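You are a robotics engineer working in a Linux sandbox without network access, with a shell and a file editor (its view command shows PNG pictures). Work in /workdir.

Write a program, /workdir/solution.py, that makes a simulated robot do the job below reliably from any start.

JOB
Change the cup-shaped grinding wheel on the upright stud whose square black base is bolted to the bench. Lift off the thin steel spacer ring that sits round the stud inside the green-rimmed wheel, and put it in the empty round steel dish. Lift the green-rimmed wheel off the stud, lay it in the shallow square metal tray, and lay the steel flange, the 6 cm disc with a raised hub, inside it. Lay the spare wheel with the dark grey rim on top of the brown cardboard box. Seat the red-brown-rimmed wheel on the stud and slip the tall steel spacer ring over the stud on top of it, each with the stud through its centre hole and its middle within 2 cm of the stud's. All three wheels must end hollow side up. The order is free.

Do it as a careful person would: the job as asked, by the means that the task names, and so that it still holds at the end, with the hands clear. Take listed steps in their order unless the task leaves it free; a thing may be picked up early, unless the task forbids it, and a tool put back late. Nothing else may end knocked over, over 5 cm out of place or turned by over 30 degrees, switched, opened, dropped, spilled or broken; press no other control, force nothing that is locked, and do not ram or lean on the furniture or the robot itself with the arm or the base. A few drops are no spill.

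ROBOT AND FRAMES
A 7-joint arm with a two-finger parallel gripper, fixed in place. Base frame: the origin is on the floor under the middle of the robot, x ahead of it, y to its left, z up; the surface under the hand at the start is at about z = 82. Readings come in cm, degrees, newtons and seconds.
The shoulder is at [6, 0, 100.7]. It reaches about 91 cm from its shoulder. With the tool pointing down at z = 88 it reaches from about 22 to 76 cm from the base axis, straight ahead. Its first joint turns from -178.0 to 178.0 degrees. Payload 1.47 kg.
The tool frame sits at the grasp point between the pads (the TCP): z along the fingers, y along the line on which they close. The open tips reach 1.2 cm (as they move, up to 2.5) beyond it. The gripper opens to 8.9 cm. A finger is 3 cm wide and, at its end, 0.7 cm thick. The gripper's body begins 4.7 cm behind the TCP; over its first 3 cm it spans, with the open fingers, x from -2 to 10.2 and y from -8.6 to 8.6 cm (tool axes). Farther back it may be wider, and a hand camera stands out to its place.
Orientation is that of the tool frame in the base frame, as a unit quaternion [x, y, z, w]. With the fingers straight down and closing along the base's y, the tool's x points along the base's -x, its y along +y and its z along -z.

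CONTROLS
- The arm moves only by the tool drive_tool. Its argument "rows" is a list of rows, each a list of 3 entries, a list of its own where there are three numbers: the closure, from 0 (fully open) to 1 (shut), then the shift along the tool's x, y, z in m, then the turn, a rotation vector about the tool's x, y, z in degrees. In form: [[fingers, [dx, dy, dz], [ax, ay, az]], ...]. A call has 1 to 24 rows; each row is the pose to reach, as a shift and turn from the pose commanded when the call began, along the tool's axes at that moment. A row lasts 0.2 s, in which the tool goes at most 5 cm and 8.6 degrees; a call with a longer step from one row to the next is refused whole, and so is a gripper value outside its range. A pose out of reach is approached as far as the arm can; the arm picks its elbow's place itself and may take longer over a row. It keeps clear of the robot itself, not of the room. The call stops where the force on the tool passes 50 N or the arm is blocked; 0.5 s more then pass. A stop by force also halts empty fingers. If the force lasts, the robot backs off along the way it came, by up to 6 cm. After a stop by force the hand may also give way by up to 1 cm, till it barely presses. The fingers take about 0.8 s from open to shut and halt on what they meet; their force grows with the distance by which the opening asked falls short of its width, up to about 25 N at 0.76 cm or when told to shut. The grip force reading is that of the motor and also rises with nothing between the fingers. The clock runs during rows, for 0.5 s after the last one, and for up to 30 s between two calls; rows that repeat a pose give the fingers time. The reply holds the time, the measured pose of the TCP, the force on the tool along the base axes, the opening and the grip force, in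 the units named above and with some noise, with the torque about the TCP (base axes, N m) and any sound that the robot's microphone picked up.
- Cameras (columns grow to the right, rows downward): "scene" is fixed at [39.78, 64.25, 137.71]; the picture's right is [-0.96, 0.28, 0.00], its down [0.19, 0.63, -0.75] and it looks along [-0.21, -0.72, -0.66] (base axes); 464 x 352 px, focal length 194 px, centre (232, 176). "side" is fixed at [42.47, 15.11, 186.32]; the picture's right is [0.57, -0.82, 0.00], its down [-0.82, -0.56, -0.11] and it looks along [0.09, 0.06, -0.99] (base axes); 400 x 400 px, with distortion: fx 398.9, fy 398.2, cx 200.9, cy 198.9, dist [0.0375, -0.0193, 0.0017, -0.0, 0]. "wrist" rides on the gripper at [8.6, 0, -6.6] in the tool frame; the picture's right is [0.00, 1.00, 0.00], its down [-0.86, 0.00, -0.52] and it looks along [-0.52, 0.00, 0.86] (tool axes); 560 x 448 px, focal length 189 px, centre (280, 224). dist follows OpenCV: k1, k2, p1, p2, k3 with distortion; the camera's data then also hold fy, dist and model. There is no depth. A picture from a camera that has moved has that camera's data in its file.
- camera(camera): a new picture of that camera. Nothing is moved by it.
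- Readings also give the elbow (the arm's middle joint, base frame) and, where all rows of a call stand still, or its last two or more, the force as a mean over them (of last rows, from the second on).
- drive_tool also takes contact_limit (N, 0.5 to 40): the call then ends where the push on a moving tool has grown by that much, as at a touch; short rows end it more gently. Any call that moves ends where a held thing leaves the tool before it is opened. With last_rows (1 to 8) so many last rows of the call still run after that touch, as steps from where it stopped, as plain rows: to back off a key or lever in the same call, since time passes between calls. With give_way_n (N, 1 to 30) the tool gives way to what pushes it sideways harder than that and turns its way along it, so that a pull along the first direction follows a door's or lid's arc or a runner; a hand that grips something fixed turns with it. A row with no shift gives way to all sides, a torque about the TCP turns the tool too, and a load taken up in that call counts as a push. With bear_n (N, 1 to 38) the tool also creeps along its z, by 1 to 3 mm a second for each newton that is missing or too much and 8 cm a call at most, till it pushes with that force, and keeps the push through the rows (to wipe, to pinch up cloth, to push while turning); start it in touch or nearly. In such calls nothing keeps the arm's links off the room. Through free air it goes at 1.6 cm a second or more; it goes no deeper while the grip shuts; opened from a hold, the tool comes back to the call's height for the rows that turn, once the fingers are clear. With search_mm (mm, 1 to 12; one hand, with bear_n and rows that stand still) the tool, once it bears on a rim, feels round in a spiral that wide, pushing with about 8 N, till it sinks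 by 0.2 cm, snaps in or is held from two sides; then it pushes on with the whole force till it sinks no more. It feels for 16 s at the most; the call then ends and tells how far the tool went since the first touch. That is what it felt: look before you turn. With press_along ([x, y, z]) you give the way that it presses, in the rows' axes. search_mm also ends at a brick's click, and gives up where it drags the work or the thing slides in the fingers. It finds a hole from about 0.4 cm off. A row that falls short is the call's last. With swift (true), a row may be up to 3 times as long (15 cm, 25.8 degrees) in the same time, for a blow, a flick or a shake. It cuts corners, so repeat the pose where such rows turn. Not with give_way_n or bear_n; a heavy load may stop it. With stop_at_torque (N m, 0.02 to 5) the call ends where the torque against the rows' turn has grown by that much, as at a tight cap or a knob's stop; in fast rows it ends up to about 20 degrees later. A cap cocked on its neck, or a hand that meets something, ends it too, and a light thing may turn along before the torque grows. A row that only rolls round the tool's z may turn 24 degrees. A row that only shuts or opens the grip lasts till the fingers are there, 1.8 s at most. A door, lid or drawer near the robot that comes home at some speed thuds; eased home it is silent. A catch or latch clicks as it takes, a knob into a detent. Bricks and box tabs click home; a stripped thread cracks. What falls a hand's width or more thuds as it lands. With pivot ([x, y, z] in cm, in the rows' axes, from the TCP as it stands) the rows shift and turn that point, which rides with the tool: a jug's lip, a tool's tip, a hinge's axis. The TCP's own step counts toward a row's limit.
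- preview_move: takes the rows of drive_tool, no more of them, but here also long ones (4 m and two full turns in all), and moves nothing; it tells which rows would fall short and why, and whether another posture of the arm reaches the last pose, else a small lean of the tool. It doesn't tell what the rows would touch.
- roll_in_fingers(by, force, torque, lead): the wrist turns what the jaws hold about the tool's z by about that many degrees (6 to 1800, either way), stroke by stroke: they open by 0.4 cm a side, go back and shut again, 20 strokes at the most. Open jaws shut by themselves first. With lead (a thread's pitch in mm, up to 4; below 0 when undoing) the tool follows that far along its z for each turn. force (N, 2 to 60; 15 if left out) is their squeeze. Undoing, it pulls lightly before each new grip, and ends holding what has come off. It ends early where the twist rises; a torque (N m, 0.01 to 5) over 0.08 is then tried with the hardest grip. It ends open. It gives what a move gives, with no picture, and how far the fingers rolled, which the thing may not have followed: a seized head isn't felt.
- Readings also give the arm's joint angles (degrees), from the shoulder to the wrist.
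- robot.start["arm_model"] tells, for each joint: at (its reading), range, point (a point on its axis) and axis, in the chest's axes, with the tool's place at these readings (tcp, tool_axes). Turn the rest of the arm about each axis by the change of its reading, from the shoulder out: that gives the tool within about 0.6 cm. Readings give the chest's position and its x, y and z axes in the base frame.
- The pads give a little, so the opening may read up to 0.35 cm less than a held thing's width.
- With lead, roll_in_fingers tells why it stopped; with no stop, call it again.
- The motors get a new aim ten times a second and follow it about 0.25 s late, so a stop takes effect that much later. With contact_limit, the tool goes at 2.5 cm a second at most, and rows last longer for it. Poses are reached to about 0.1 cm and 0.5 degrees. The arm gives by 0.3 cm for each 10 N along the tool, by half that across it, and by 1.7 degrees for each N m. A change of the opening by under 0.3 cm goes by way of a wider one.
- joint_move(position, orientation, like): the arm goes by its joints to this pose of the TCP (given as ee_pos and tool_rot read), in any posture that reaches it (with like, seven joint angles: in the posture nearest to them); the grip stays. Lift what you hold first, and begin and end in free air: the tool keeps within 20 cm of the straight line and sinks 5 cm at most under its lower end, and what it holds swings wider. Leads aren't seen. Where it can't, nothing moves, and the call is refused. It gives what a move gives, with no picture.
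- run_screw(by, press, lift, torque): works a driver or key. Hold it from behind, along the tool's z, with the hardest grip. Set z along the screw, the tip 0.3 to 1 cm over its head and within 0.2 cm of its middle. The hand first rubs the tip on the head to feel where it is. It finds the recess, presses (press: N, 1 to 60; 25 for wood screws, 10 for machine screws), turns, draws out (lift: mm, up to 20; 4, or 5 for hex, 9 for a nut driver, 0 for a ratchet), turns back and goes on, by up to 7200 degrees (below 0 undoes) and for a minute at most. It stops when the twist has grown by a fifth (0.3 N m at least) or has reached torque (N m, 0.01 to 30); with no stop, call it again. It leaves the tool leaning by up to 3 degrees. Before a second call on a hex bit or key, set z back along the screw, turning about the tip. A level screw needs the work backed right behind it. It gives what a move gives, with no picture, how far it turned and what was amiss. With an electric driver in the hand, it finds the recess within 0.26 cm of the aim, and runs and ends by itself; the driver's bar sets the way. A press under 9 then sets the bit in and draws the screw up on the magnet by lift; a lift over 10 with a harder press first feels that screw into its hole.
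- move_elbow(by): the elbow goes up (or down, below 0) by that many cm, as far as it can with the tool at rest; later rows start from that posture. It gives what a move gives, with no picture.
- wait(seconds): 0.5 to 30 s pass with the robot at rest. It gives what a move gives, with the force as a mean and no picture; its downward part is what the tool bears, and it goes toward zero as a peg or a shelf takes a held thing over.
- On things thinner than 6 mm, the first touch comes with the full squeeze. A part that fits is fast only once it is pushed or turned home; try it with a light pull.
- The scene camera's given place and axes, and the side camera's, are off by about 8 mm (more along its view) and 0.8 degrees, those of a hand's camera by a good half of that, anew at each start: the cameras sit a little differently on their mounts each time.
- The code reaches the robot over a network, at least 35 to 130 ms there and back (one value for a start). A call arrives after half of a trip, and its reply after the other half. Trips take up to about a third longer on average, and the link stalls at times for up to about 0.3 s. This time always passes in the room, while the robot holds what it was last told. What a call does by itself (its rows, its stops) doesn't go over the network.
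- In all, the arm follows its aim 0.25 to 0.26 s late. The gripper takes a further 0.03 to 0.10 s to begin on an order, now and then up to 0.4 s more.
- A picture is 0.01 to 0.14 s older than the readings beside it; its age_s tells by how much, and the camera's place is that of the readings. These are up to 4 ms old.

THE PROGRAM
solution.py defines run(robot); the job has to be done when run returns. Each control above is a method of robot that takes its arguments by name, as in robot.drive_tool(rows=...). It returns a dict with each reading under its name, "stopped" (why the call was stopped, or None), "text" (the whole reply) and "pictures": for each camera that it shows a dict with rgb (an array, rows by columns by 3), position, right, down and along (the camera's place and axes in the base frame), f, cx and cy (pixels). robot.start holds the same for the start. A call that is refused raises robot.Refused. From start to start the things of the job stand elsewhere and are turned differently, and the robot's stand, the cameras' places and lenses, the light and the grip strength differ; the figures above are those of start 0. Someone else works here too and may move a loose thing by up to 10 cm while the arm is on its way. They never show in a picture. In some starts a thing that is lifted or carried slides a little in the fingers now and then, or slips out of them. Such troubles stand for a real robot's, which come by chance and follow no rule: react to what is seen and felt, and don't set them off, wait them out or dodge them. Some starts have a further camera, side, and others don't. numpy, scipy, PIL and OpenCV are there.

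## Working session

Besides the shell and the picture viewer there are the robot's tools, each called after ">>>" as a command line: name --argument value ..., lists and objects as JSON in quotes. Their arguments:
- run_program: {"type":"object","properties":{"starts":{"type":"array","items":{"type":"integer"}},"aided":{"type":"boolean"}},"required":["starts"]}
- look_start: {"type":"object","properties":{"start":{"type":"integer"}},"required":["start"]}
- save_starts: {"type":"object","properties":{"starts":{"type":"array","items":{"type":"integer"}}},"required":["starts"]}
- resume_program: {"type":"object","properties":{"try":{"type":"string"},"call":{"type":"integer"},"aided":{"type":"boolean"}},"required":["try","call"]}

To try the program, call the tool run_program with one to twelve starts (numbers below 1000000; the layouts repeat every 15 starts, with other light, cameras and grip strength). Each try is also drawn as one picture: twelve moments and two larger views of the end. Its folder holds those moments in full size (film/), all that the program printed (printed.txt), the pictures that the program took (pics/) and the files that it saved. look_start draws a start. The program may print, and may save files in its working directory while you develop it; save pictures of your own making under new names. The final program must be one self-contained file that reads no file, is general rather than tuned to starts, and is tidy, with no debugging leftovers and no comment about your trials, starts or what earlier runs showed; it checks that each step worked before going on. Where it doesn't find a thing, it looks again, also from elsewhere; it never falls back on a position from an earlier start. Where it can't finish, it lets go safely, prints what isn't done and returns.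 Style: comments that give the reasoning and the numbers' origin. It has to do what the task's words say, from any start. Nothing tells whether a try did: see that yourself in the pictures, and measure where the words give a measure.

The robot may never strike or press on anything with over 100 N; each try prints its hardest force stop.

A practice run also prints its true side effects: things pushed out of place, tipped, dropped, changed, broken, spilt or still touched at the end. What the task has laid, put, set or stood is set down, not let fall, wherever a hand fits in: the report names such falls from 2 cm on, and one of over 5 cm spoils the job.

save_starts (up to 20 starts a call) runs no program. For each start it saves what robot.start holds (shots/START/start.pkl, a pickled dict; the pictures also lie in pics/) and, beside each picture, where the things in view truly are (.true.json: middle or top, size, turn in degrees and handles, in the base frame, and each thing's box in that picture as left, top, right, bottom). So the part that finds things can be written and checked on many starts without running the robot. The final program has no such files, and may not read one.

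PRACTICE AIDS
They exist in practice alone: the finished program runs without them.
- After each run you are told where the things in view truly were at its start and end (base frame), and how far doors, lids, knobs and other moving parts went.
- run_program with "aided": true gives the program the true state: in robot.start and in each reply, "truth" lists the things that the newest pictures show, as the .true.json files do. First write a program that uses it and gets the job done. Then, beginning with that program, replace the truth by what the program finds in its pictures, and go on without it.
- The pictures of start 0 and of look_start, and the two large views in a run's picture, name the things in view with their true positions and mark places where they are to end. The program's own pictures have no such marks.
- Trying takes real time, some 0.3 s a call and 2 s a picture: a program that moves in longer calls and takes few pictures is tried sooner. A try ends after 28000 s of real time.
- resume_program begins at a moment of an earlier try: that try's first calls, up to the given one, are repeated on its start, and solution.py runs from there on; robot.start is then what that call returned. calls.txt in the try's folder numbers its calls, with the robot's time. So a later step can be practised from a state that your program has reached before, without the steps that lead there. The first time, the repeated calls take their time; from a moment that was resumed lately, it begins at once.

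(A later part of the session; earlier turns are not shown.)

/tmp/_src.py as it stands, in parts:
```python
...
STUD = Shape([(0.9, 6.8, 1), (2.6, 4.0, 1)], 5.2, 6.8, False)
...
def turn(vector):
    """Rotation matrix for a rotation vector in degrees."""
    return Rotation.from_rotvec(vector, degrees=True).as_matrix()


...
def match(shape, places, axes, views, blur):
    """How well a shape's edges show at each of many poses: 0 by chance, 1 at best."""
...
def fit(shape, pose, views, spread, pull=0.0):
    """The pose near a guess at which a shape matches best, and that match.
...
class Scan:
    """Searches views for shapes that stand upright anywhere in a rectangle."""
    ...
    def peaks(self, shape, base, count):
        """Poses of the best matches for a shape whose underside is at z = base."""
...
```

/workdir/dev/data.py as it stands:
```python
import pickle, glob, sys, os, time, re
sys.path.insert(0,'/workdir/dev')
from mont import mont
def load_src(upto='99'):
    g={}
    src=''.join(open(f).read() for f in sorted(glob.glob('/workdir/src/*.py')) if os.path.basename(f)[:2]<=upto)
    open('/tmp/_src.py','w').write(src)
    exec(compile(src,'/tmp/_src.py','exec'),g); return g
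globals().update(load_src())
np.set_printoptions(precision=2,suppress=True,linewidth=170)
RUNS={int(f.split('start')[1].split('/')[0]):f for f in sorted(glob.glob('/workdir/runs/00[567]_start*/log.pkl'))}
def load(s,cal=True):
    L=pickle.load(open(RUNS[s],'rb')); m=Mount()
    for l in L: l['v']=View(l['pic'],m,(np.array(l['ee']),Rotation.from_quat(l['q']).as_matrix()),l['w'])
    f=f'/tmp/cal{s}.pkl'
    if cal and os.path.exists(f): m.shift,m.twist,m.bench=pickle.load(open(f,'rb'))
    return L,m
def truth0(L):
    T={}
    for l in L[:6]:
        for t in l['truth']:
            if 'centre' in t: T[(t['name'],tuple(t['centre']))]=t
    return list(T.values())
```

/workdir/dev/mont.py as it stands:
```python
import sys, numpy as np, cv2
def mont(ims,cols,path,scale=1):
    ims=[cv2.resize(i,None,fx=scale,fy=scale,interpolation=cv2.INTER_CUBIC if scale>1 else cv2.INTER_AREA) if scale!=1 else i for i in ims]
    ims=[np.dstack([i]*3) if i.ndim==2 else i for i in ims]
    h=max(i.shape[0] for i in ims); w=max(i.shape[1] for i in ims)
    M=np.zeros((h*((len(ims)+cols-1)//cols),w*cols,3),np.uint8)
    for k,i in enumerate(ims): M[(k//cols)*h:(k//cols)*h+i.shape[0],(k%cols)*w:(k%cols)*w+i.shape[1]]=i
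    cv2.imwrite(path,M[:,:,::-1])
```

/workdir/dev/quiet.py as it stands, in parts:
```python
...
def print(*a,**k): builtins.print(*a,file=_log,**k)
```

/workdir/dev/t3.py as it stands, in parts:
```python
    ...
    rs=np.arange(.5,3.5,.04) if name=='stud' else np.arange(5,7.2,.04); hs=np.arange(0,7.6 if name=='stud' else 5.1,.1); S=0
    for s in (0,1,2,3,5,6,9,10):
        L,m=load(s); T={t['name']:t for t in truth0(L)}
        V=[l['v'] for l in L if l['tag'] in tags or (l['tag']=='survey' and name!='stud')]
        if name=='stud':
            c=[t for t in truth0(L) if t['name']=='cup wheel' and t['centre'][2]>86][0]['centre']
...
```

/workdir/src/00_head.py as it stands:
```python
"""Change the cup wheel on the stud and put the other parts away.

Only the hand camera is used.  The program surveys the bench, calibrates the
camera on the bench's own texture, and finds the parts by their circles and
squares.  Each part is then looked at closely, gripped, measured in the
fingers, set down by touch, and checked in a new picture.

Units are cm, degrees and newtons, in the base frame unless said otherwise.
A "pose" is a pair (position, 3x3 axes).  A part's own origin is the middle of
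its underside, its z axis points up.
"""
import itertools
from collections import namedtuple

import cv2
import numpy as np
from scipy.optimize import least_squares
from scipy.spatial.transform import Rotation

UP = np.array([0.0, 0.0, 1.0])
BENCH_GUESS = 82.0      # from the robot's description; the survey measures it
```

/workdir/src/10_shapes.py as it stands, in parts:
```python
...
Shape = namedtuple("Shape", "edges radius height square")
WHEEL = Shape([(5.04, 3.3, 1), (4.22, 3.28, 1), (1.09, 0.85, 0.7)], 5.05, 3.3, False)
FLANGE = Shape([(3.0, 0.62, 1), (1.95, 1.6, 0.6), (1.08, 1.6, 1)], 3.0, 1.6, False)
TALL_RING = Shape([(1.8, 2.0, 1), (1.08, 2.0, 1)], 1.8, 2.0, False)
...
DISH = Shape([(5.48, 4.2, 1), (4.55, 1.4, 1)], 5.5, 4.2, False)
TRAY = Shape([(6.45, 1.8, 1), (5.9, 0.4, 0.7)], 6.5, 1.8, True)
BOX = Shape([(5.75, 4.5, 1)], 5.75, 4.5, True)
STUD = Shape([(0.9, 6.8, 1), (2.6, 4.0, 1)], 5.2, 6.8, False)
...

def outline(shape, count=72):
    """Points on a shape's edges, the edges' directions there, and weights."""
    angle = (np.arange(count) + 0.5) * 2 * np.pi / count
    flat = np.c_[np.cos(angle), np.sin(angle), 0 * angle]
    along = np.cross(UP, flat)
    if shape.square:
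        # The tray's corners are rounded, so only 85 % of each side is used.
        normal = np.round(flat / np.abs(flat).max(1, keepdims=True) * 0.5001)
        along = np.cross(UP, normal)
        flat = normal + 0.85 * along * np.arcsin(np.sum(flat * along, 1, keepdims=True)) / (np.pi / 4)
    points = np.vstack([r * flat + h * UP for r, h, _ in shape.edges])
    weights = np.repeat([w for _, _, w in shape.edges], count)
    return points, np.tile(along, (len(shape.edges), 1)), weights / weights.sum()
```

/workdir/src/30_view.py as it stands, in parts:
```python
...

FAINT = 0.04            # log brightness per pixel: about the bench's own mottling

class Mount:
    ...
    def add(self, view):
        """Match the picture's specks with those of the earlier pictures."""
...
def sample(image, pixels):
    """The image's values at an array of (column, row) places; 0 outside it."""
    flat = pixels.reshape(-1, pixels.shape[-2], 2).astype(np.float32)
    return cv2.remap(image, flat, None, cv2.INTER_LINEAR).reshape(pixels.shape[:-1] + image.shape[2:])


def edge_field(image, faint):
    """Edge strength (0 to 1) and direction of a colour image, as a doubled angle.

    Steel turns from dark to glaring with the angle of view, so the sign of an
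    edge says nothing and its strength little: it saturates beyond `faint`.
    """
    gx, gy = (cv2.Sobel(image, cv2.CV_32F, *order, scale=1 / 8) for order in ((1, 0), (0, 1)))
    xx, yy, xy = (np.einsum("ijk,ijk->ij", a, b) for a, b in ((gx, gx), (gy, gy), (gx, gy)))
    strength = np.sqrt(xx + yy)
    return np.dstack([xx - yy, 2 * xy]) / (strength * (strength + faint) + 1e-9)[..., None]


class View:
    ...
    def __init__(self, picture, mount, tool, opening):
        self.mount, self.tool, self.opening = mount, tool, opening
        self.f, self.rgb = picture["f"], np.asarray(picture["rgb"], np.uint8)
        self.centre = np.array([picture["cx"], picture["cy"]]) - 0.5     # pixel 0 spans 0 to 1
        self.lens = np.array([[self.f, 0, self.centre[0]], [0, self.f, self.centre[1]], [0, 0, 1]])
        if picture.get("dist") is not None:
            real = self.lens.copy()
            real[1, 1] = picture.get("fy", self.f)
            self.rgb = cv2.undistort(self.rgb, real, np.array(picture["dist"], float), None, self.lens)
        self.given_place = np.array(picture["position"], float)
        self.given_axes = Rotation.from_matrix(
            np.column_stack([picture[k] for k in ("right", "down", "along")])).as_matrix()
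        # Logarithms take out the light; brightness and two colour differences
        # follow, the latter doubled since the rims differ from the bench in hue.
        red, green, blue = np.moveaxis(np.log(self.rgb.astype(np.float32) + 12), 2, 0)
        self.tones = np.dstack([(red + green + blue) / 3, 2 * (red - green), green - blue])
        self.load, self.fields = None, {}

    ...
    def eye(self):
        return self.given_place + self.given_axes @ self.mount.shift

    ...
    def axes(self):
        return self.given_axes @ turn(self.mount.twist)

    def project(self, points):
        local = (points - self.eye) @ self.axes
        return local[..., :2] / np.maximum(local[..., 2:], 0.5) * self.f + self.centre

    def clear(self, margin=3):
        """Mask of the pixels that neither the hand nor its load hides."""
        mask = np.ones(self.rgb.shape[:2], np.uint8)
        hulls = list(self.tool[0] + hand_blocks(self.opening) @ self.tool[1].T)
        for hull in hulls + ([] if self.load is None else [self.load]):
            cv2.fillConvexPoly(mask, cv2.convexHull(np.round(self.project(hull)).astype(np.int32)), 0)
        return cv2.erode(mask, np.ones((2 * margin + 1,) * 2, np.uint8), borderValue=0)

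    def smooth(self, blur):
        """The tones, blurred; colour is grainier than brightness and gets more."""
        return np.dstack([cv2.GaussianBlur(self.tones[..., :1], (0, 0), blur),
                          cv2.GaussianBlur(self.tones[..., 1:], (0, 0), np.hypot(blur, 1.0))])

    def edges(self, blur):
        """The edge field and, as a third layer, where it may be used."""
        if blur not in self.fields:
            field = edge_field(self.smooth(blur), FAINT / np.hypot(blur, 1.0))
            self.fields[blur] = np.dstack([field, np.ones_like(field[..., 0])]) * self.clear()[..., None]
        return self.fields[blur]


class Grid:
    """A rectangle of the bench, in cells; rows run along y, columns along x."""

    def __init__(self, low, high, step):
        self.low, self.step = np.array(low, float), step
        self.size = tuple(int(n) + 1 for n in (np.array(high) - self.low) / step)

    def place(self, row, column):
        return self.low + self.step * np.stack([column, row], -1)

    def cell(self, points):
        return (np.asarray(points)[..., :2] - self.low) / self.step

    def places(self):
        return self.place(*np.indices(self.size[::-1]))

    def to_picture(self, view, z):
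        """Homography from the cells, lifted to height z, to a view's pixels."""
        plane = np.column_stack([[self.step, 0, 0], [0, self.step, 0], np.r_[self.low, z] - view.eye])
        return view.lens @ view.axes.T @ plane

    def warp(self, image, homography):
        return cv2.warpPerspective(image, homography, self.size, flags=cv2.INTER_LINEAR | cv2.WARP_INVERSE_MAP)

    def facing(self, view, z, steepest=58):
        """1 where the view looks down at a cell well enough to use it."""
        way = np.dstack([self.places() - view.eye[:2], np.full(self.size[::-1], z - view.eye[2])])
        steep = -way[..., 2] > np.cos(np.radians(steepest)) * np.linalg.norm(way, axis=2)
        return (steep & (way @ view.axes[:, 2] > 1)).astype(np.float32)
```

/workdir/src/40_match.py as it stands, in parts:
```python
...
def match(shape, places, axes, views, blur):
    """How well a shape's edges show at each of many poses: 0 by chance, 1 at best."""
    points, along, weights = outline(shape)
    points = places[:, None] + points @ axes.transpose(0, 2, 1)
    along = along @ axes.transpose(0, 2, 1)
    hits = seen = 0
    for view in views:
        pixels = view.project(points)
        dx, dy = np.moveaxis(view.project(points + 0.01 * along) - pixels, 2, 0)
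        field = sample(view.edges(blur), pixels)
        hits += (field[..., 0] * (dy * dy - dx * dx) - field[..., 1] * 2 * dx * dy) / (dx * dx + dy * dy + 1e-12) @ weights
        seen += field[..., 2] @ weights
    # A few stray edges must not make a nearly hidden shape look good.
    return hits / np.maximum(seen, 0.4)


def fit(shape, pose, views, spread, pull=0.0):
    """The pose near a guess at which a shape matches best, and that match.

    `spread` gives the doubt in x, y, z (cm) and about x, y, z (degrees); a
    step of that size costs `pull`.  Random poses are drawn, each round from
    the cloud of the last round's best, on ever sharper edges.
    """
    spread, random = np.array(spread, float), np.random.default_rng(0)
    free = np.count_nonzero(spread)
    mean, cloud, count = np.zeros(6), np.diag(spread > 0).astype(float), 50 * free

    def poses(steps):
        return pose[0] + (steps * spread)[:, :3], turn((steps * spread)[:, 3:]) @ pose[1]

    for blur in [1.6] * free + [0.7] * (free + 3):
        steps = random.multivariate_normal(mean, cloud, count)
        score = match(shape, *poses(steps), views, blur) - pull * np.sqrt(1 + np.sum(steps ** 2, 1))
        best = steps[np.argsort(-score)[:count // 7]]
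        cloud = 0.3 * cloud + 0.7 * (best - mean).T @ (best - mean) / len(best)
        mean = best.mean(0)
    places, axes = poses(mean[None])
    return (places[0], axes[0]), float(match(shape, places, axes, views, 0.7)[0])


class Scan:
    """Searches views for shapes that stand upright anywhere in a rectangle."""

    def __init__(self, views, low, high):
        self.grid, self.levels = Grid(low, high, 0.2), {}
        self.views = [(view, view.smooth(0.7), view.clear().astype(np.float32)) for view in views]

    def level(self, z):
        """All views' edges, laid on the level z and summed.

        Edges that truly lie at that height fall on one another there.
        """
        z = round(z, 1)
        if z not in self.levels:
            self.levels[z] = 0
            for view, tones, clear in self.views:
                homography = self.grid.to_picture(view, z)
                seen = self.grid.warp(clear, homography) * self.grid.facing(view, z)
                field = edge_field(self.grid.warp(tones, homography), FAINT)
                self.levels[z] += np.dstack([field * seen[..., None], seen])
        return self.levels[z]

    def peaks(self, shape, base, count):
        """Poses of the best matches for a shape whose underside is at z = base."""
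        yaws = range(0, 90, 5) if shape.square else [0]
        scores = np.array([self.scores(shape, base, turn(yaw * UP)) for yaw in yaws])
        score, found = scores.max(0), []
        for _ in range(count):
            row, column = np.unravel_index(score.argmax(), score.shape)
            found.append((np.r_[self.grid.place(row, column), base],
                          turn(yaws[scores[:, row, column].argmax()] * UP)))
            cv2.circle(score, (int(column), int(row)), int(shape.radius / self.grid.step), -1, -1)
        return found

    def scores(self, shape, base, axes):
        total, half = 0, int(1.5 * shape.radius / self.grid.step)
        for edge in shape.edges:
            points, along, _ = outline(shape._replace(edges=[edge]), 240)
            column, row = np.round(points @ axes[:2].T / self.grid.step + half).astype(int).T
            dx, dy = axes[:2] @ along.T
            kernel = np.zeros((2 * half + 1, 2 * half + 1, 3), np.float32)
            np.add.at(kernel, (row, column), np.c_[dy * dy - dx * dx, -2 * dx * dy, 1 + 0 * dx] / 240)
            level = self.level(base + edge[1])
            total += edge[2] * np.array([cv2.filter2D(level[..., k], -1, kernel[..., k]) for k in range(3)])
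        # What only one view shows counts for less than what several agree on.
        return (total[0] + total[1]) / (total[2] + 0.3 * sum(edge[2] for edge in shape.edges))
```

View /workdir/v/a.png

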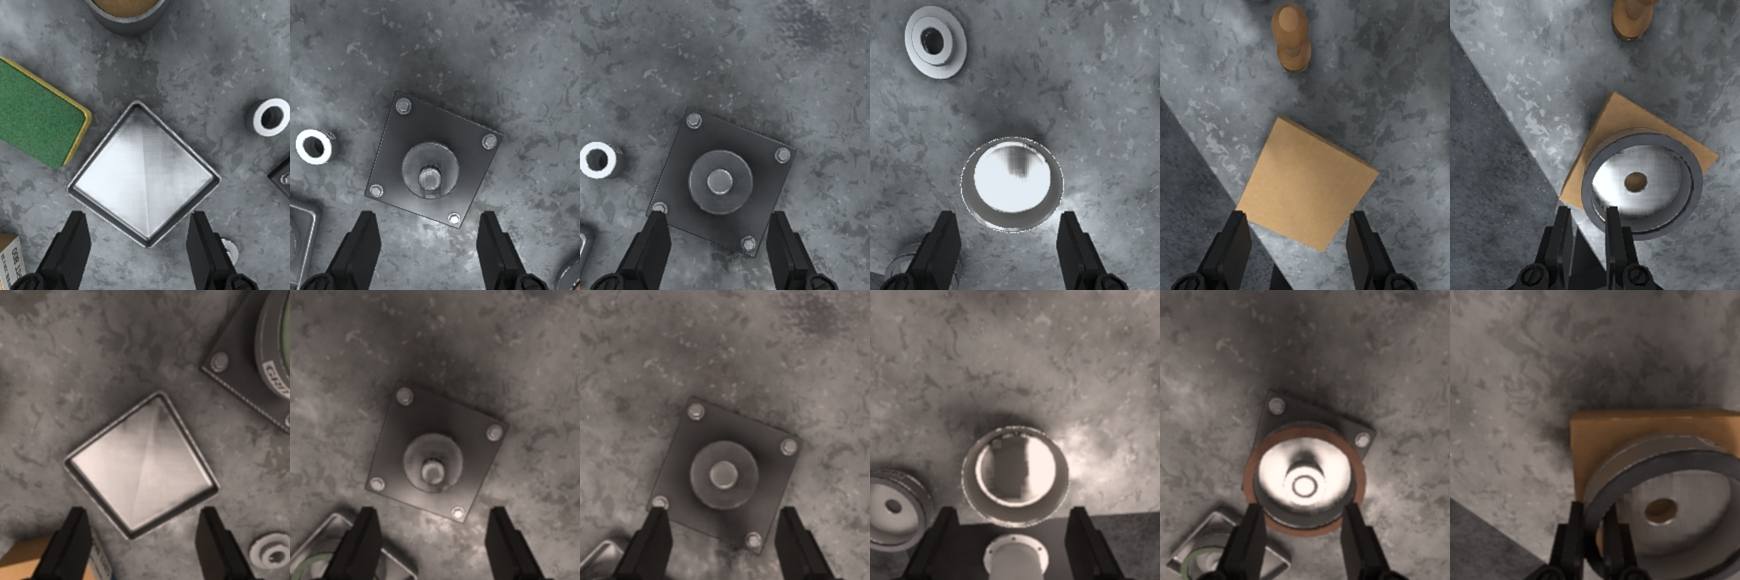

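```bash
cd /workdir/dev; sed -i "s/        if name=='stud':/        if not V: continue\n        if name=='stud':/" t3.py; sed -i "s/(0,1,2,3,5,6,9,10)/(2,4,6,7,9,10,11,14)/" t3.py; time python t3.py
```

```text
weighing tray 2 [0.02 0.03 0.  ] 0.66
weighing tray 4 [-0.12 -0.03  0.  ] 0.68
weighing tray 6 [ 0.25 -0.15  0.  ] 0.69
weighing tray 7 [ 0.05 -0.    0.  ] 0.69
weighing tray 9 [ 0.07 -0.05  0.  ] 0.72
weighing tray 10 [0.17 0.14 0.  ] 0.66
weighing tray 11 [-0.   0.2  0. ] 0.71
weighing tray 14 [0.13 0.37 0.  ] 0.65
weighing tray [(5.92, 0.7, 0.74), (6.36, 1.5, 0.72)]
stud 2 [-0.04 -0.    0.  ] 0.67
stud 4 [-0.1  -0.05  0.  ] 0.63
stud 6 [0.13 0.04 0.  ] 0.63
stud 7 [0.15 0.   0.  ] 0.68
stud 9 [ 0.07 -0.02  0.  ] 0.68
stud 10 [0.16 0.2  0.  ] 0.62
stud 11 [-0.05  0.17  0.  ] 0.68
stud 14 [0.09 0.22 0.  ] 0.63
stud [(0.9, 6.7, 0.76), (2.74, 4.0, 0.73), (0.98, 5.5, 0.58), (3.18, 1.5, 0.54), (3.14, 1.8, 0.54), (1.14, 2.4, 0.37), (0.5, 7.2, 0.25)]
wheel box 2 [-0.12  0.05  0.  ] 0.8
wheel box 4 [-0.14 -0.06  0.  ] 0.82
wheel box 6 [0.08 0.04 0.  ] 0.83
wheel box 7 [ 0.04 -0.05  0.  ] 0.82
wheel box 9 [ 0.05 -0.01  0.  ] 0.83
wheel box 10 [0.1 0.2 0. ] 0.81
wheel box 11 [-0.17  0.16  0.  ] 0.83
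wheel box 14 [-0.07  0.24  0.  ] 0.81
wheel box [(5.72, 4.5, 0.82), (6.0, 0.6, 0.36), (6.2, 1.3, 0.35)]
real	0m53.138s
user	0m49.532s
sys	0m3.691s
```

```bash
cd /workdir/dev; sed -i 's/TRAY = Shape(.*/TRAY = Shape([(6.38, 1.5, 1), (5.94, 0.7, 1)], 6.5, 1.8, True)/; s/STUD = Shape(.*/STUD = Shape([(0.9, 6.75, 1), (2.74, 4.0, 1)], 5.2, 6.8, False)/; s/BOX = Shape(\[(5.75/BOX = Shape([(5.73/' ../src/10_shapes.py
cat > cache.py <<'E'
from data import *
E
cat > t4.py <<'E'
from data import *
for s in map(int,sys.argv[1:]):
    L,m=load(s); V=[l['v'] for l in L[:6]]; T=truth0(L); t0=time.time()
    sc=Scan(V,(5,-50),(95,80)); print('== layout',s)
    for nm,shape,base,cnt,tn in [('stud wheel',WHEEL,4,2,'cup wheel'),('wheel',WHEEL,0,4,'cup wheel'),('dish',DISH,0,3,'steel parts dish'),('tray',TRAY,0,2,'weighing tray'),('box',BOX,0,3,'wheel box'),('flange',FLANGE,0,3,'wheel flange'),('tall',TALL_RING,0,4,'spacer ring')]:
        o=[]
        for pose in sc.peaks(shape,m.bench+base,cnt):
            s0=match(shape,pose[0][None],pose[1][None],V,.7)[0]
            pose,s1=fit(shape,pose,V,[.15,.15,0,0,0,2*shape.square])
            t=min(T,key=lambda t:np.hypot(*(pose[0]-t['centre'])[:2])); d=np.hypot(*(pose[0]-t['centre'])[:2])
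            o.append('%s%.2f(%s %.1f)'%('*' if t['name']==tn and d<.6 else '',s1,t['name'][-6:],d))
        print('  ',nm,' '.join(o))
    print('   t',round(time.time()-t0,1))
E
(python t4.py 0 1 2 3 4 5 6 7 > /tmp/o1 &  python t4.py 8 9 10 11 12 13 14 > /tmp/o2; wait); cat /tmp/o1 /tmp/o2
```

```text
== layout 0
   stud wheel 0.53(r ring 0.2) 0.19( wheel 3.7)
   wheel *0.81( wheel 0.2) *0.69( wheel 0.1) 0.33(s dish 0.4) 0.32(r ring 0.7)
   dish *0.58(s dish 0.1) 0.48( wheel 1.0) 0.39( wheel 1.2)
   tray *0.76(g tray 0.2) 0.43(r ring 0.0)
   box *0.86(el box 0.2) 0.49(s dish 27.3) 0.26(ng jug 15.2)
   flange *0.71(flange 0.1) 0.50(r ring 0.1) 0.45( wheel 0.3)
   tall *0.71(r ring 0.3) 0.55(flange 0.3) 0.35(dauber 0.6) 0.09( stick 21.0)
   t 34.4
== layout 1
   stud wheel 0.52(r ring 0.0) 0.12( brush 16.8)
   wheel *0.79( wheel 0.0) *0.66( wheel 0.1) 0.32(r ring 0.8) 0.29(s dish 0.1)
   dish *0.54(s dish 0.2) 0.46( wheel 0.6) 0.38( wheel 1.2)
   tray *0.76(g tray 0.1) 0.42(r ring 0.2)
   box *0.82(el box 0.1) 0.28( wheel 10.2) 0.44(s dish 18.6)
   flange *0.72(flange 0.0) 0.49(r ring 0.2) 0.36( wheel 0.4)
   tall *0.77(r ring 0.1) 0.56(flange 0.1) 0.33(dauber 0.4) 0.39( brush 12.1)
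   t 29.9
== layout 2
   stud wheel 0.55(r ring 0.1) 0.11(ad tin 22.7)
   wheel *0.80( wheel 0.1) *0.64( wheel 0.1) 0.34(r ring 0.6) 0.32(s dish 0.3)
   dish *0.50(s dish 0.2) 0.44( wheel 0.1) 0.40( wheel 0.9)
   tray *0.71(g tray 0.2) 0.43(r ring 0.1)
   box *0.81(el box 0.1) 0.54( wheel 35.2) 0.55( wheel 28.4)
   flange *0.72(flange 0.1) 0.57(r ring 0.1) 0.41( wheel 0.5)
   tall *0.78(r ring 0.2) 0.55(flange 0.2) 0.34(dauber 0.8) 0.31( wheel 0.1)
   t 32.9
== layout 3
   stud wheel 0.50(r ring 0.2) 0.25(lid 5.5)
   wheel *0.79( wheel 0.2) *0.70( wheel 0.2) 0.30(r ring 1.1) 0.29(s dish 1.5)
   dish *0.49(s dish 0.2) 0.47( wheel 0.8) 0.41( wheel 0.9)
   tray *0.75(g tray 0.1) 0.42(r ring 0.5)
   box *0.82(el box 0.3) 0.53(r ring 29.2) 0.46(el box 19.8)
   flange *0.68(flange 0.2) 0.43(r ring 0.3) 0.38( wheel 0.2)
   tall *0.78(r ring 0.2) 0.53(flange 0.1) 0.42(dauber 0.7) 0.28( wheel 0.8)
   t 31.3
== layout 4
   stud wheel 0.53(r ring 0.2) 0.12( brush 23.7)
   wheel *0.81( wheel 0.2) *0.68( wheel 0.2) 0.33(r ring 0.5) 0.29(s dish 0.4)
   dish *0.50(s dish 0.2) 0.43( wheel 0.9) 0.38( wheel 0.9)
   tray *0.76(g tray 0.2) 0.43(r ring 0.2)
   box *0.83(el box 0.2) 0.45(s dish 26.0) 0.35(dauber 8.7)
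   flange *0.72(flange 0.2) 0.57(r ring 0.2) 0.42( wheel 0.6)
   tall *0.84(r ring 0.2) 0.53(flange 0.2) 0.33(dauber 0.5) 0.34(ng jug 22.0)
   t 33.3
== layout 5
   stud wheel 0.55(r ring 0.2) 0.16(bolt 23.1)
   wheel *0.80( wheel 0.1) *0.62( wheel 0.2) 0.31(r ring 0.9) 0.31(s dish 0.9)
   dish *0.46(s dish 0.3) 0.45( wheel 1.0) 0.37(r ring 0.5)
   tray *0.76(g tray 0.2) 0.47(el box 0.2)
   box *0.87(el box 0.1) 0.41(g tray 2.3) 0.42(bolt 10.8)
   flange *0.71(flange 0.1) 0.54(r ring 0.3) 0.42( wheel 0.5)
   tall *0.82(r ring 0.1) 0.57(flange 0.1) 0.39(dauber 0.3) 0.32( wheel 1.0)
   t 33.3
== layout 6
   stud wheel 0.52(r ring 0.1) 0.13( brush 24.2)
   wheel *0.79( wheel 0.1) *0.61( wheel 0.1) 0.32(r ring 0.8) 0.28(s dish 0.5)
   dish *0.53(s dish 0.1) 0.46( wheel 0.5) 0.37(r ring 0.6)
   tray *0.71(g tray 0.1) 0.41(r ring 0.2)
   box *0.83(el box 0.1) 0.40(dauber 11.2) 0.45(s dish 17.7)
   flange *0.74(flange 0.1) 0.50(r ring 0.2) 0.43( wheel 0.0)
   tall *0.79(r ring 0.1) 0.59(flange 0.1) 0.32( wheel 0.4) 0.34(dauber 0.3)
   t 32.4
== layout 7
   stud wheel 0.56(r ring 0.1) 0.15( brush 26.2)
   wheel *0.80( wheel 0.1) *0.63( wheel 0.0) 0.32(r ring 0.7) 0.28(s dish 0.6)
   dish *0.54(s dish 0.1) 0.46( wheel 1.1) 0.39( wheel 1.0)
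   tray *0.77(g tray 0.0) 0.42(r ring 0.2)
   box *0.83(el box 0.0) 0.45(s dish 19.0) 0.31(g tray 2.7)
   flange *0.67(flange 0.1) 0.50(r ring 0.3) 0.45( wheel 0.1)
   tall *0.79(r ring 0.0) 0.51(flange 0.4) 0.35(dauber 0.4) 0.30( wheel 0.6)
   t 31.8
== layout 8
   stud wheel 0.50(r ring 0.2) 0.07(ng jug 19.6)
   wheel *0.77( wheel 0.1) *0.64( wheel 0.1) 0.34(r ring 0.7) 0.32(s dish 0.9)
   dish *0.51(s dish 0.4) 0.47( wheel 0.9) 0.39( wheel 1.1)
   tray *0.69(g tray 0.2) 0.40(r ring 0.1)
   box *0.80(el box 0.2) 0.47(s dish 17.4) 0.27( wheel 10.0)
   flange *0.69(flange 0.2) 0.53(r ring 0.2) 0.43( wheel 0.0)
   tall *0.82(r ring 0.2) 0.55(flange 0.1) 0.28(ng jug 22.1) 0.35(dauber 0.8)
   t 34.1
== layout 9
   stud wheel 0.52(r ring 0.0) 0.24( wheel 3.2)
   wheel *0.76( wheel 0.0) *0.64( wheel 0.1) 0.28(r ring 1.4) 0.36( wheel 28.7)
   dish *0.49(s dish 0.2) 0.43( wheel 1.5) 0.37(r ring 0.6)
   tray *0.79(g tray 0.1) 0.46(r ring 0.3)
   box *0.83(el box 0.1) 0.57( block 1.5) 0.56( block 8.1)
   flange *0.72(flange 0.0) 0.51(r ring 0.3) 0.44( wheel 0.2)
   tall *0.82(r ring 0.1) 0.55(flange 0.2) 0.35(dauber 0.4) 0.31( wheel 1.0)
   t 33.2
== layout 10
   stud wheel 0.53(r ring 0.2) 0.16(bolt 17.9)
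   wheel *0.78( wheel 0.2) *0.61( wheel 0.2) 0.31(r ring 0.9) 0.27(s dish 0.4)
   dish 0.45( wheel 0.9) *0.45(s dish 0.4) 0.36(r ring 0.6)
   tray *0.72(g tray 0.2) 0.42(r ring 0.3)
   box *0.83(el box 0.3) 0.48(s dish 31.6) 0.36(sponge 1.9)
   flange *0.68(flange 0.2) 0.50(r ring 0.3) 0.36( wheel 0.5)
   tall *0.81(r ring 0.2) 0.53(flange 0.2) 0.28(ng jug 22.7) 0.35(dauber 0.2)
   t 31.5
== layout 11
   stud wheel 0.54(r ring 0.3) 0.15( brush 17.8)
   wheel *0.81( wheel 0.2) *0.70( wheel 0.2) 0.31(r ring 0.9) 0.30(s dish 0.6)
   dish *0.49(s dish 0.2) 0.45( wheel 1.0) 0.40( wheel 1.1)
   tray *0.77(g tray 0.2) 0.43(r ring 0.4)
   box *0.84(el box 0.2) 0.49( wheel 34.5) 0.39(bolt 35.4)
   flange *0.73(flange 0.2) 0.43( wheel 0.5) 0.40(r ring 0.2)
   tall *0.66(r ring 0.3) 0.59(flange 0.3) 0.35(dauber 0.3) 0.39( brush 12.2)
   t 32.5
== layout 12
   stud wheel 0.50(r ring 0.1) 0.15( wheel 3.8)
   wheel *0.78( wheel 0.1) *0.61( wheel 0.1) 0.32(r ring 0.8) 0.33(s dish 0.3)
   dish *0.55(s dish 0.3) 0.46( wheel 1.1) 0.37( wheel 1.2)
   tray *0.72(g tray 0.1) 0.43(r ring 0.2)
   box *0.82(el box 0.1) 0.50( wheel 27.9) 0.47(s dish 23.2)
   flange *0.72(flange 0.1) 0.51(r ring 0.1) 0.41( wheel 0.1)
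   tall *0.79(r ring 0.1) 0.57(flange 0.1) 0.30( wheel 0.4) 0.33(dauber 0.3)
   t 31.9
== layout 13
   stud wheel 0.52(r ring 0.1) 0.22( brush 28.5)
   wheel *0.80( wheel 0.1) *0.62( wheel 0.1) 0.35(s dish 0.5) 0.30(r ring 0.6)
   dish *0.57(s dish 0.1) 0.46( wheel 1.1) 0.40( wheel 1.0)
   tray *0.73(g tray 0.1) 0.42(r ring 0.2)
   box *0.84(el box 0.1) 0.52(s dish 15.2) 0.35(s dish 18.7)
   flange *0.70(flange 0.1) 0.53(r ring 0.2) 0.44( wheel 0.3)
   tall *0.83(r ring 0.1) 0.56(flange 0.3) 0.37(dauber 0.8) 0.31( wheel 0.6)
   t 33.7
== layout 14
   stud wheel 0.52(r ring 0.3) 0.21( brush 19.7)
   wheel *0.78( wheel 0.2) *0.62( wheel 0.2) 0.33(r ring 0.8) 0.29(s dish 0.3)
   dish 0.47( wheel 0.6) *0.41(s dish 0.5) 0.38(r ring 0.7)
   tray *0.68(g tray 0.2) 0.45(el box 0.2)
   box *0.82(el box 0.2) 0.31(flange 22.3) 0.45(flange 19.4)
   flange *0.66(flange 0.2) 0.53(r ring 0.3) 0.48( wheel 0.3)
   tall *0.77(r ring 0.2) 0.52(flange 0.1) 0.32( wheel 0.4) 0.41( brush 12.3)
   t 33.1
```

```bash
cd /workdir/dev; python - <<'E'
p='/workdir/src/40_match.py'; s=open(p).read()
a=s.index('    points, along, weights = outline(shape)\n    points = places'); b=s.index('    # A few stray')
s=s[:a]+'''    points, along, weights = (a.astype(np.float32) for a in outline(shape))
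    hits = seen = 0
    for view in views:
        into_camera = (view.axes.T @ axes).astype(np.float32)
        x, y, z = np.moveaxis(into_camera @ points.T + np.float32((places - view.eye) @ view.axes)[..., None], 1, 0)
        tx, ty, tz = np.moveaxis(into_camera @ along.T, 1, 0)
        dx, dy, z = tx * z - x * tz, ty * z - y * tz, np.maximum(z, 0.5) / view.f
        field = sample(view.edges(blur), np.dstack([x / z, y / z]) + np.float32(view.centre))
        agreement = field[..., 0] * (dy * dy - dx * dx) - field[..., 1] * 2 * dx * dy
        hits += agreement / (dx * dx + dy * dy + 1e-9) @ weights
        seen += field[..., 2] @ weights
'''+s[b:]
open(p,'w').write(s)
p='/workdir/src/30_view.py'; s=open(p).read()
a=s.index('    def smooth(self, blur)'); b=s.index('class Grid')
s=s[:a]+'''    def edges(self, blur):
        """The blurred edge field and, as a third layer, where it may be used."""
        if blur not in self.fields:
            field = np.dstack([edge_field(self.tones), np.ones(self.rgb.shape[:2], np.float32)])
            self.fields[blur] = cv2.GaussianBlur(field * self.clear()[..., None], (0, 0), blur)
        return self.fields[blur]


'''+s[b:]
s=s.replace("""        self.tones = np.dstack([(red + green + blue) / 3, 2 * (red - green), green - blue])
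""","""        # Colour is grainier than brightness, so it is smoothed more.
        self.tones = np.dstack([cv2.GaussianBlur((red + green + blue) / 3, (0, 0), 0.5),
                                cv2.GaussianBlur(np.dstack([2 * (red - green), green - blue]), (0, 0), 1.2)])
""")
s=s.replace("def edge_field(image, faint):","def edge_field(image):").replace("beyond `faint`","beyond FAINT").replace("(strength + faint)","(strength + FAINT)")
s=s.replace("FAINT = 0.04 ","FAINT = 0.03 ")
open(p,'w').write(s)
p='/workdir/src/40_match.py'; s=open(p).read()
s=s.replace("(view, view.smooth(0.7), view.clear().astype(np.float32))","(view, view.clear().astype(np.float32))").replace("for view, tones, clear in self.views","for view, clear in self.views")
s=s.replace("field = edge_field(self.grid.warp(tones, homography), FAINT)","field = cv2.GaussianBlur(edge_field(self.grid.warp(view.tones, homography)), (0, 0), 0.7)")
s=s.replace("[1.6] * free","[2.0] * free")
open(p,'w').write(s)
p='/workdir/src/10_shapes.py'; s=open(p).read()
s=s.replace("count=72","count=56")
open(p,'w').write(s)
E
python -m cProfile -s cumtime t4.py 14 | head -45 | cut -c1-150
```

```text
== layout 14
   stud wheel 0.51(r ring 0.3) 0.20( brush 19.6)
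   wheel *0.76( wheel 0.2) *0.60( wheel 0.2) 0.32(r ring 0.8) 0.29(s dish 0.4)
   dish 0.48( wheel 0.9) 0.41(s dish 0.6) 0.37(r ring 0.6)
   tray *0.67(g tray 0.2) 0.45(el box 0.3)
   box *0.81(el box 0.1) 0.29(flange 22.3) 0.43(flange 19.6)
   flange *0.61(flange 0.2) 0.49(r ring 0.3) 0.46( wheel 0.3)
   tall *0.72(r ring 0.2) 0.49(flange 0.2) 0.31( wheel 0.5) 0.40( brush 12.2)
   t 33.4
         768566 function calls (752309 primitive calls) in 36.189 seconds

   Ordered by: cumulative time

   ncalls  tottime  percall  cumtime  percall filename:lineno(function)
    512/1    0.012    0.000   36.192   36.192 {built-in method builtins.exec}
        1    0.002    0.002   36.192   36.192 t4.py:1(<module>)
        7    0.006    0.001   30.939    4.420 _src.py:323(peaks)
       41    0.185    0.005   30.652    0.748 _src.py:335(scores)
      201   22.702    0.113   22.702    0.113 {filter2D}
       67    0.455    0.007    7.628    0.114 _src.py:308(level)
       71    0.009    0.000    3.595    0.051 __init__.py:1(<module>)
       72    0.673    0.009    3.211    0.045 _src.py:251(facing)
       84    1.019    0.012    2.721    0.032 _src.py:164(edge_field)
      199    0.958    0.005    2.296    0.012 _src.py:260(match)
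       21    0.047    0.002    2.171    0.103 _src.py:277(fit)
     1566    1.556    0.001    1.585    0.001 _shape_base_impl.py:676(dstack)
    629/1    0.009    0.000    1.396    1.396 <frozen importlib._bootstrap>:1349(_find_and_load)
    627/1    0.007    0.000    1.396    1.396 <frozen importlib._bootstrap>:1304(_find_and_load_unlocked)
    600/1    0.005    0.000    1.396    1.396 <frozen importlib._bootstrap>:911(_load_unlocked)
    490/1    0.004    0.000    1.396    1.396 <frozen importlib._bootstrap_external>:1017(exec_module)
   1474/3    0.006    0.000    1.396    0.465 <frozen importlib._bootstrap>:480(_call_with_frames_removed)
        2    0.000    0.000    1.394    0.697 data.py:1(<module>)
        1    0.019    0.019    1.392    1.392 data.py:12(load)
       66    0.454    0.007    1.309    0.020 _src.py:179(__init__)
      144    0.001    0.000    1.134    0.008 _src.py:248(warp)
      144    1.133    0.008    1.133    0.008 {warpPerspective}
        1    0.000    0.000    1.038    1.038 data.py:4(load_src)
       72    0.343    0.005    1.032    0.014 _linalg.py:2623(norm)
        1    0.000    0.000    1.025    1.025 _src.py:1(<module>)
       72    0.005    0.000    1.014    0.014 _src.py:240(places)
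      336    0.010    0.000    0.898    0.003 _src.py:171(<genexpr>)
      252    0.003    0.000    0.887    0.004 einsumfunc.py:1057(einsum)
      252    0.884    0.004    0.884    0.004 {built-in method numpy._core._multiarray_umath.c_einsum}
       93    0.605    0.007    0.853    0.009 _src.py:234(place)
   499/98    0.002    0.000    0.751    0.008 {built-in method builtins.__import__}
```

```bash
cd /workdir/dev; python - <<'E'
p='/workdir/src/40_match.py'; s=open(p).read()
a=s.index('class Scan')
s=s[:a]+'''class Scan:
    """Searches views for shapes that stand upright anywhere in a rectangle."""

    def __init__(self, views, low, high):
        self.grid, self.levels = Grid(low, high, 0.2), {}
        self.views = [(view, view.downward()) for view in views]

    def level(self, z):
        """All views' edges laid on the level z and summed, and how many see each cell.

        Edges that truly lie at that height fall on one another there.
        """
        z = round(z, 1)
        if z not in self.levels:
            field = count = 0
            for view, usable in self.views:
                seen = self.grid.lay(usable, view, z)
                field += edge_field(self.grid.lay(view.tones, view, z)) * seen[..., None]
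                count += seen
            self.levels[z] = cv2.GaussianBlur(field, (0, 0), 0.7) @ np.complex64([1, 1j]), count
        return self.levels[z]

    def scores(self, shape, base, axes):
        """What match() would give at every cell, as one convolution per edge."""
        hits, seen, half = 0, 0, int(1.5 * shape.radius / self.grid.step)
        for radius, height, weight in shape.edges:
            points, along, _ = outline(shape._replace(edges=[(radius, height, 1)]), 240)
            column, row = np.round(half - points @ axes[:2].T / self.grid.step).astype(int).T
            kernel = np.zeros((2 * half + 1,) * 2, np.complex64)
            np.add.at(kernel, (row, column), -(along @ axes[:2].T @ [1, -1j]) ** 2 / 240)
            field, count = self.level(base + height)
            hits += weight * fftconvolve(field, kernel, "same").real
            # The constant makes what one view shows count less than what several do.
            seen += weight * (cv2.blur(count, (int(2 * radius / self.grid.step),) * 2) + 0.3)
        return hits / seen

    def peaks(self, shape, base, count):
        """Poses of the best matches for a shape whose underside is at z = base."""
        yaws = range(0, 90, 5) if shape.square else [0]
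        scores = np.array([self.scores(shape, base, turn(yaw * UP)) for yaw in yaws])
        score, found = scores.max(0), []
        for _ in range(count):
            row, column = np.unravel_index(score.argmax(), score.shape)
            found.append((np.r_[self.grid.place(row, column), base],
                          turn(yaws[scores[:, row, column].argmax()] * UP)))
            cv2.circle(score, (int(column), int(row)), int(shape.radius / self.grid.step), -1, -1)
        return found
'''
open(p,'w').write(s)
p='/workdir/src/30_view.py'; s=open(p).read()
a=s.index('    def to_picture')
s=s[:a]+'''    def lay(self, image, view, z):
        """A view's image as it falls on the cells when they are lifted to height z."""
        plane = np.column_stack([[self.step, 0, 0], [0, self.step, 0], np.r_[self.low, z] - view.eye])
        return cv2.warpPerspective(image, view.lens @ view.axes.T @ plane, self.size,
                                   flags=cv2.INTER_LINEAR | cv2.WARP_INVERSE_MAP)
'''
s=s.replace('''    def edges(self, blur):''','''    def downward(self):
        """1 for the clear pixels that look down within 58 degrees of plumb, else 0."""
        row, column = np.indices(self.rgb.shape[:2])
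        rays = np.dstack([column - self.centre[0], row - self.centre[1], np.full(row.shape, self.f)])
        steep = -rays @ self.axes[2] > np.cos(np.radians(58)) * np.linalg.norm(rays, axis=2)
        return np.float32(steep * self.clear())

    def edges(self, blur):''')
open(p,'w').write(s)
p='/workdir/src/00_head.py'; s=open(p).read()
s=s.replace("from scipy.spatial","from scipy.signal import fftconvolve\nfrom scipy.spatial")
open(p,'w').write(s)
E
python t4.py 14
cat > t3.py <<'E'
from data import *
from scipy.ndimage import maximum_filter
I=np.eye(3); out=[]
D={s:load(s) for s in (2,7,10,14)}
for name,f,tags,base in [('steel parts dish',lambda t:1,['survey'],82),('steel parts dish',lambda t:1,[('dest','thin'),('hover','flange')],82),('cup wheel',lambda t:t['centre'][2]>86,['survey'],86),('cup wheel',lambda t:t['centre'][2]>86,[('hover','thin'),('hover','green')],86)]:
    rs=np.arange(.5,6.2,.05); hs=np.arange(-.5,5.1,.1); S=0
    for s,(L,m) in D.items():
        c=[t for t in truth0(L) if t['name']==name and f(t)][0]['centre']
        V=[l['v'] for l in L if l['tag'] in tags]
        st=[t for t in truth0(L) if t['name']=='cup wheel' and t['centre'][2]>86][0]['centre']
        off=fit(STUD,(np.r_[st[:2],82],I),[l['v'] for l in L if l['tag']==('stud','red')],[.2,.2,0,0,0,0])[0][0]-np.r_[st[:2],82]
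        S=S+np.array([match(DISH._replace(edges=[(r,0,1)]),off+np.r_[c[:2],base]+hs[:,None]*UP,np.repeat(I[None],len(hs),0),V,.7) for r in rs]).T/4
    pk=np.argwhere((S==maximum_filter(S,(5,5)))); pk=sorted(pk,key=lambda p:-S[p[0],p[1]])[:7]
    print(name,[(round(rs[j],2).item(),round(hs[i],2).item(),round(float(S[i,j]),2)) for i,j in pk])
    out.append(np.clip(S[::-1]*300,0,255).astype(np.uint8))
mont(out,2,'/workdir/v/a.png',5)
E
python t3.py
```

```text
== layout 14
   stud wheel 0.51(r ring 0.3) 0.27(flange 16.1)
   wheel *0.76( wheel 0.2) *0.60( wheel 0.2) 0.32(r ring 0.8) 0.29(s dish 0.4)
   dish 0.48( wheel 0.9) 0.41(s dish 0.6) 0.37(r ring 0.6)
   tray *0.67(g tray 0.2) 0.45(el box 0.3)
   box *0.81(el box 0.1) 0.36(flange 19.6) 0.40(flange 25.2)
   flange *0.61(flange 0.2) 0.49(r ring 0.3) 0.46( wheel 0.3)
   tall *0.72(r ring 0.2) 0.49(flange 0.2) 0.31( wheel 0.5) 0.40( brush 12.2)
   t 5.5
steel parts dish [(4.3, 1.0, 0.55), (5.1, 3.8, 0.51), (4.7, 1.7, 0.51), (4.35, 2.0, 0.5), (4.7, 0.1, 0.48), (5.4, 1.0, 0.45), (5.55, 4.2, 0.41)]
steel parts dish [(4.6, 1.1, 0.69), (5.05, 3.9, 0.53), (5.45, 4.1, 0.51), (5.45, 3.4, 0.44), (1.8, 2.2, 0.28), (1.05, 2.2, 0.25), (1.45, 1.8, 0.22)]
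cup wheel [(4.25, 3.2, 0.63), (5.0, 3.3, 0.62), (4.55, 2.7, 0.58), (4.95, 2.6, 0.58), (0.85, 2.7, 0.55), (3.75, 1.8, 0.54), (5.0, 0.1, 0.53)]
cup wheel [(4.2, 3.3, 0.76), (0.8, 2.7, 0.7), (4.95, 3.3, 0.6), (3.65, 0.9, 0.58), (4.0, 2.2, 0.55), (4.35, -0.2, 0.55), (4.35, 4.0, 0.53)]
```

View /workdir/v/a.png

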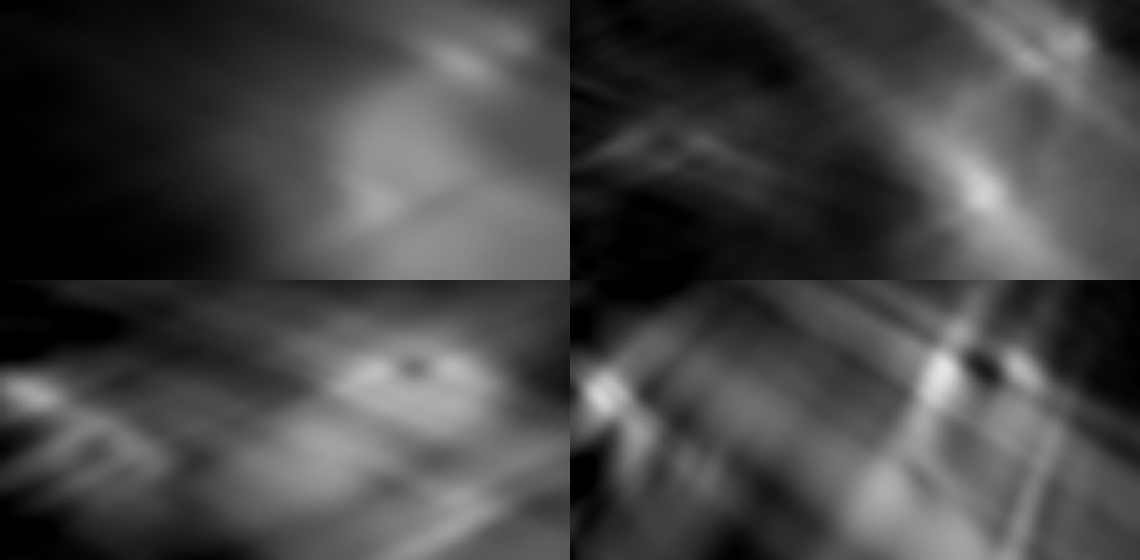

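```bash
cd /workdir/dev; python - <<'E'
p='/workdir/src/10_shapes.py'; s=open(p).read()
import re
s=re.sub(r"DISH = Shape.*","DISH = Shape([(5.5, 4.15, 0.7), (5.08, 3.9, 1), (4.5, 1.1, 1)], 5.5, 4.2, False)",s)
s=s.replace("FLANGE = Shape","WHEEL_ON_STUD = Shape([(5.04, 3.3, 1), (4.22, 3.28, 1), (0.88, 2.75, 1)], 5.05, 3.3, False)\nFLANGE = Shape")
open(p,'w').write(s)
E
cat > t5.py <<'E'
from data import *
def rim(pose,V):
    pts=pose[0]+outline(WHEEL._replace(edges=[(4.63,3.3,1)]))[0]@pose[1].T
    o=[]
    for v in V:
        px=v.project(pts)[None]; ok=sample(v.clear(),px)[0]>0
        o.append((sample(v.tones,px)[0]-np.median(v.tones[v.clear()>0],0))[ok])
    return np.median(np.vstack(o),0)
for s in map(int,sys.argv[1:]):
    L,m=load(s); V=[l['v'] for l in L[:6]]; T=truth0(L); t0=time.time()
    sc=Scan(V,(5,-50),(95,80)); o=['L%d'%s]
    for nm,shape,base,cnt,tn in [('stud',WHEEL_ON_STUD,4,2,'cup wheel'),('wheel',WHEEL,0,2,'cup wheel'),('dish',DISH,0,5,'steel parts dish')]:
        o.append(nm)
        for pose in sc.peaks(shape,m.bench+base,cnt):
            pose,s1=fit(shape,pose,V,[.15,.15,0,0,0,2*shape.square])
            t=min(T,key=lambda t:np.hypot(*(pose[0]-t['centre'])[:2])); d=np.hypot(*(pose[0]-t['centre'])[:2])
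            if nm=='dish' and d<2 and t['name'] in('cup wheel','spacer ring'): continue
            o.append('%.2f(%s %.1f)'%(s1,t['name'][-4:],d))
            if nm!='dish' and d<1: o.append(str(rim(pose,V)))
    print(' '.join(o))
E
(python t5.py 0 1 2 3 4 5 6 7 > /tmp/o1 &  python t5.py 8 9 10 11 12 13 14 > /tmp/o2; wait); cat /tmp/o1 /tmp/o2
```

```text
L0 stud 0.58(ring 0.3) [-0.05 -0.13  0.13] 0.15(heel 2.6) wheel 0.76(heel 0.2) [-0.1   0.42  0.11] 0.61(heel 0.2) [-0.07  0.02 -0.03] dish 0.52(dish 0.2) 0.16(tick 21.3)
L1 stud 0.58(ring 0.1) [-0.02 -0.14  0.12] 0.19(heel 4.3) wheel 0.76(heel 0.0) [-0.04  0.43  0.12] 0.62(heel 0.0) [-0.06  0.02 -0.02] dish 0.51(dish 0.1) 0.33( tin 0.8)
L2 stud 0.61(ring 0.1) [-0.04 -0.14  0.13] 0.14(heel 2.0) wheel 0.77(heel 0.1) [-0.09  0.45  0.12] 0.60(heel 0.1) [-0.1   0.02 -0.03] dish 0.50(dish 0.0) 0.31( tin 0.6)
L3 stud 0.57(ring 0.2) [ 0.04 -0.14  0.12] 0.21(lid 4.5) wheel 0.76(heel 0.2) [0.05 0.45 0.12] 0.65(heel 0.2) [ 0.11  0.02 -0.03] dish 0.48(dish 0.2) 0.31( tin 0.9)
L4 stud 0.60(ring 0.3) [-0.04 -0.14  0.13] 0.14( jug 8.9) wheel 0.76(heel 0.2) [-0.05  0.45  0.12] 0.62(heel 0.2) [-0.12  0.02 -0.03] dish 0.49(dish 0.2) 0.33( tin 0.6)
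L5 stud 0.60(ring 0.1) [-0.01 -0.13  0.12] 0.26(dish 20.7) wheel 0.76(heel 0.2) [-0.06  0.44  0.12] 0.57(heel 0.1) [-0.07  0.02 -0.03] dish 0.47(dish 0.2) 0.30(onge 0.9)
L6 stud 0.59(ring 0.0) [-0.05 -0.13  0.12] 0.16(heel 1.8) wheel 0.76(heel 0.1) [-0.04  0.42  0.11] 0.58(heel 0.1) [-0.08  0.02 -0.03] dish 0.50(dish 0.2) 0.31( tin 0.9)
L7 stud 0.61(ring 0.0) [-0.02 -0.14  0.13] 0.19(heel 2.9) wheel 0.76(heel 0.1) [-0.07  0.43  0.11] 0.57(heel 0.0) [-0.11  0.02 -0.03] dish 0.50(dish 0.1) 0.32( tin 0.7)
L8 stud 0.57(ring 0.2) [-0.06 -0.14  0.12] 0.17(heel 2.1) wheel 0.75(heel 0.1) [-0.05  0.41  0.1 ] 0.61(heel 0.1) [-0.1   0.02 -0.03] dish 0.45(dish 0.3) 0.31(onge 0.9)
L9 stud 0.60(ring 0.1) [-0.04 -0.14  0.13] 0.25(heel 25.3) wheel 0.74(heel 0.0) [-0.05  0.44  0.12] 0.60(heel 0.0) [-0.06  0.02 -0.03] dish 0.45(dish 0.1) 0.28(onge 1.0)
L10 stud 0.59(ring 0.2) [-0.03 -0.14  0.12] 0.25(itch 7.6) wheel 0.75(heel 0.2) [-0.02  0.44  0.11] 0.58(heel 0.2) [ 0.    0.02 -0.03] dish 0.46(dish 0.3) 0.32( tin 0.7)
L11 stud 0.59(ring 0.3) [-0.03 -0.14  0.12] 0.21(heel 23.1) wheel 0.76(heel 0.2) [-0.06  0.44  0.12] 0.62(heel 0.2) [-0.11  0.02 -0.03] dish 0.50(dish 0.3) 0.32( tin 0.6)
L12 stud 0.58(ring 0.0) [-0.06 -0.14  0.12] 0.19(rush 25.0) wheel 0.75(heel 0.1) [-0.12  0.39  0.09] 0.59(heel 0.1) [-0.12  0.02 -0.03] dish 0.51(dish 0.1) 0.30(onge 1.1)
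L13 stud 0.60(ring 0.1) [-0.04 -0.14  0.12] 0.18(rush 27.0) wheel 0.76(heel 0.1) [-0.07  0.41  0.11] 0.57(heel 0.1) [-0.13  0.01 -0.03] dish 0.52(dish 0.2) 0.32( tin 0.8)
L14 stud 0.59(ring 0.2) [-0.04 -0.13  0.12] 0.26(ange 16.4) wheel 0.76(heel 0.2) [-0.12  0.4   0.1 ] 0.60(heel 0.2) [-0.13  0.02 -0.03] dish 0.45(dish 0.4) 0.32( tin 0.5)
```

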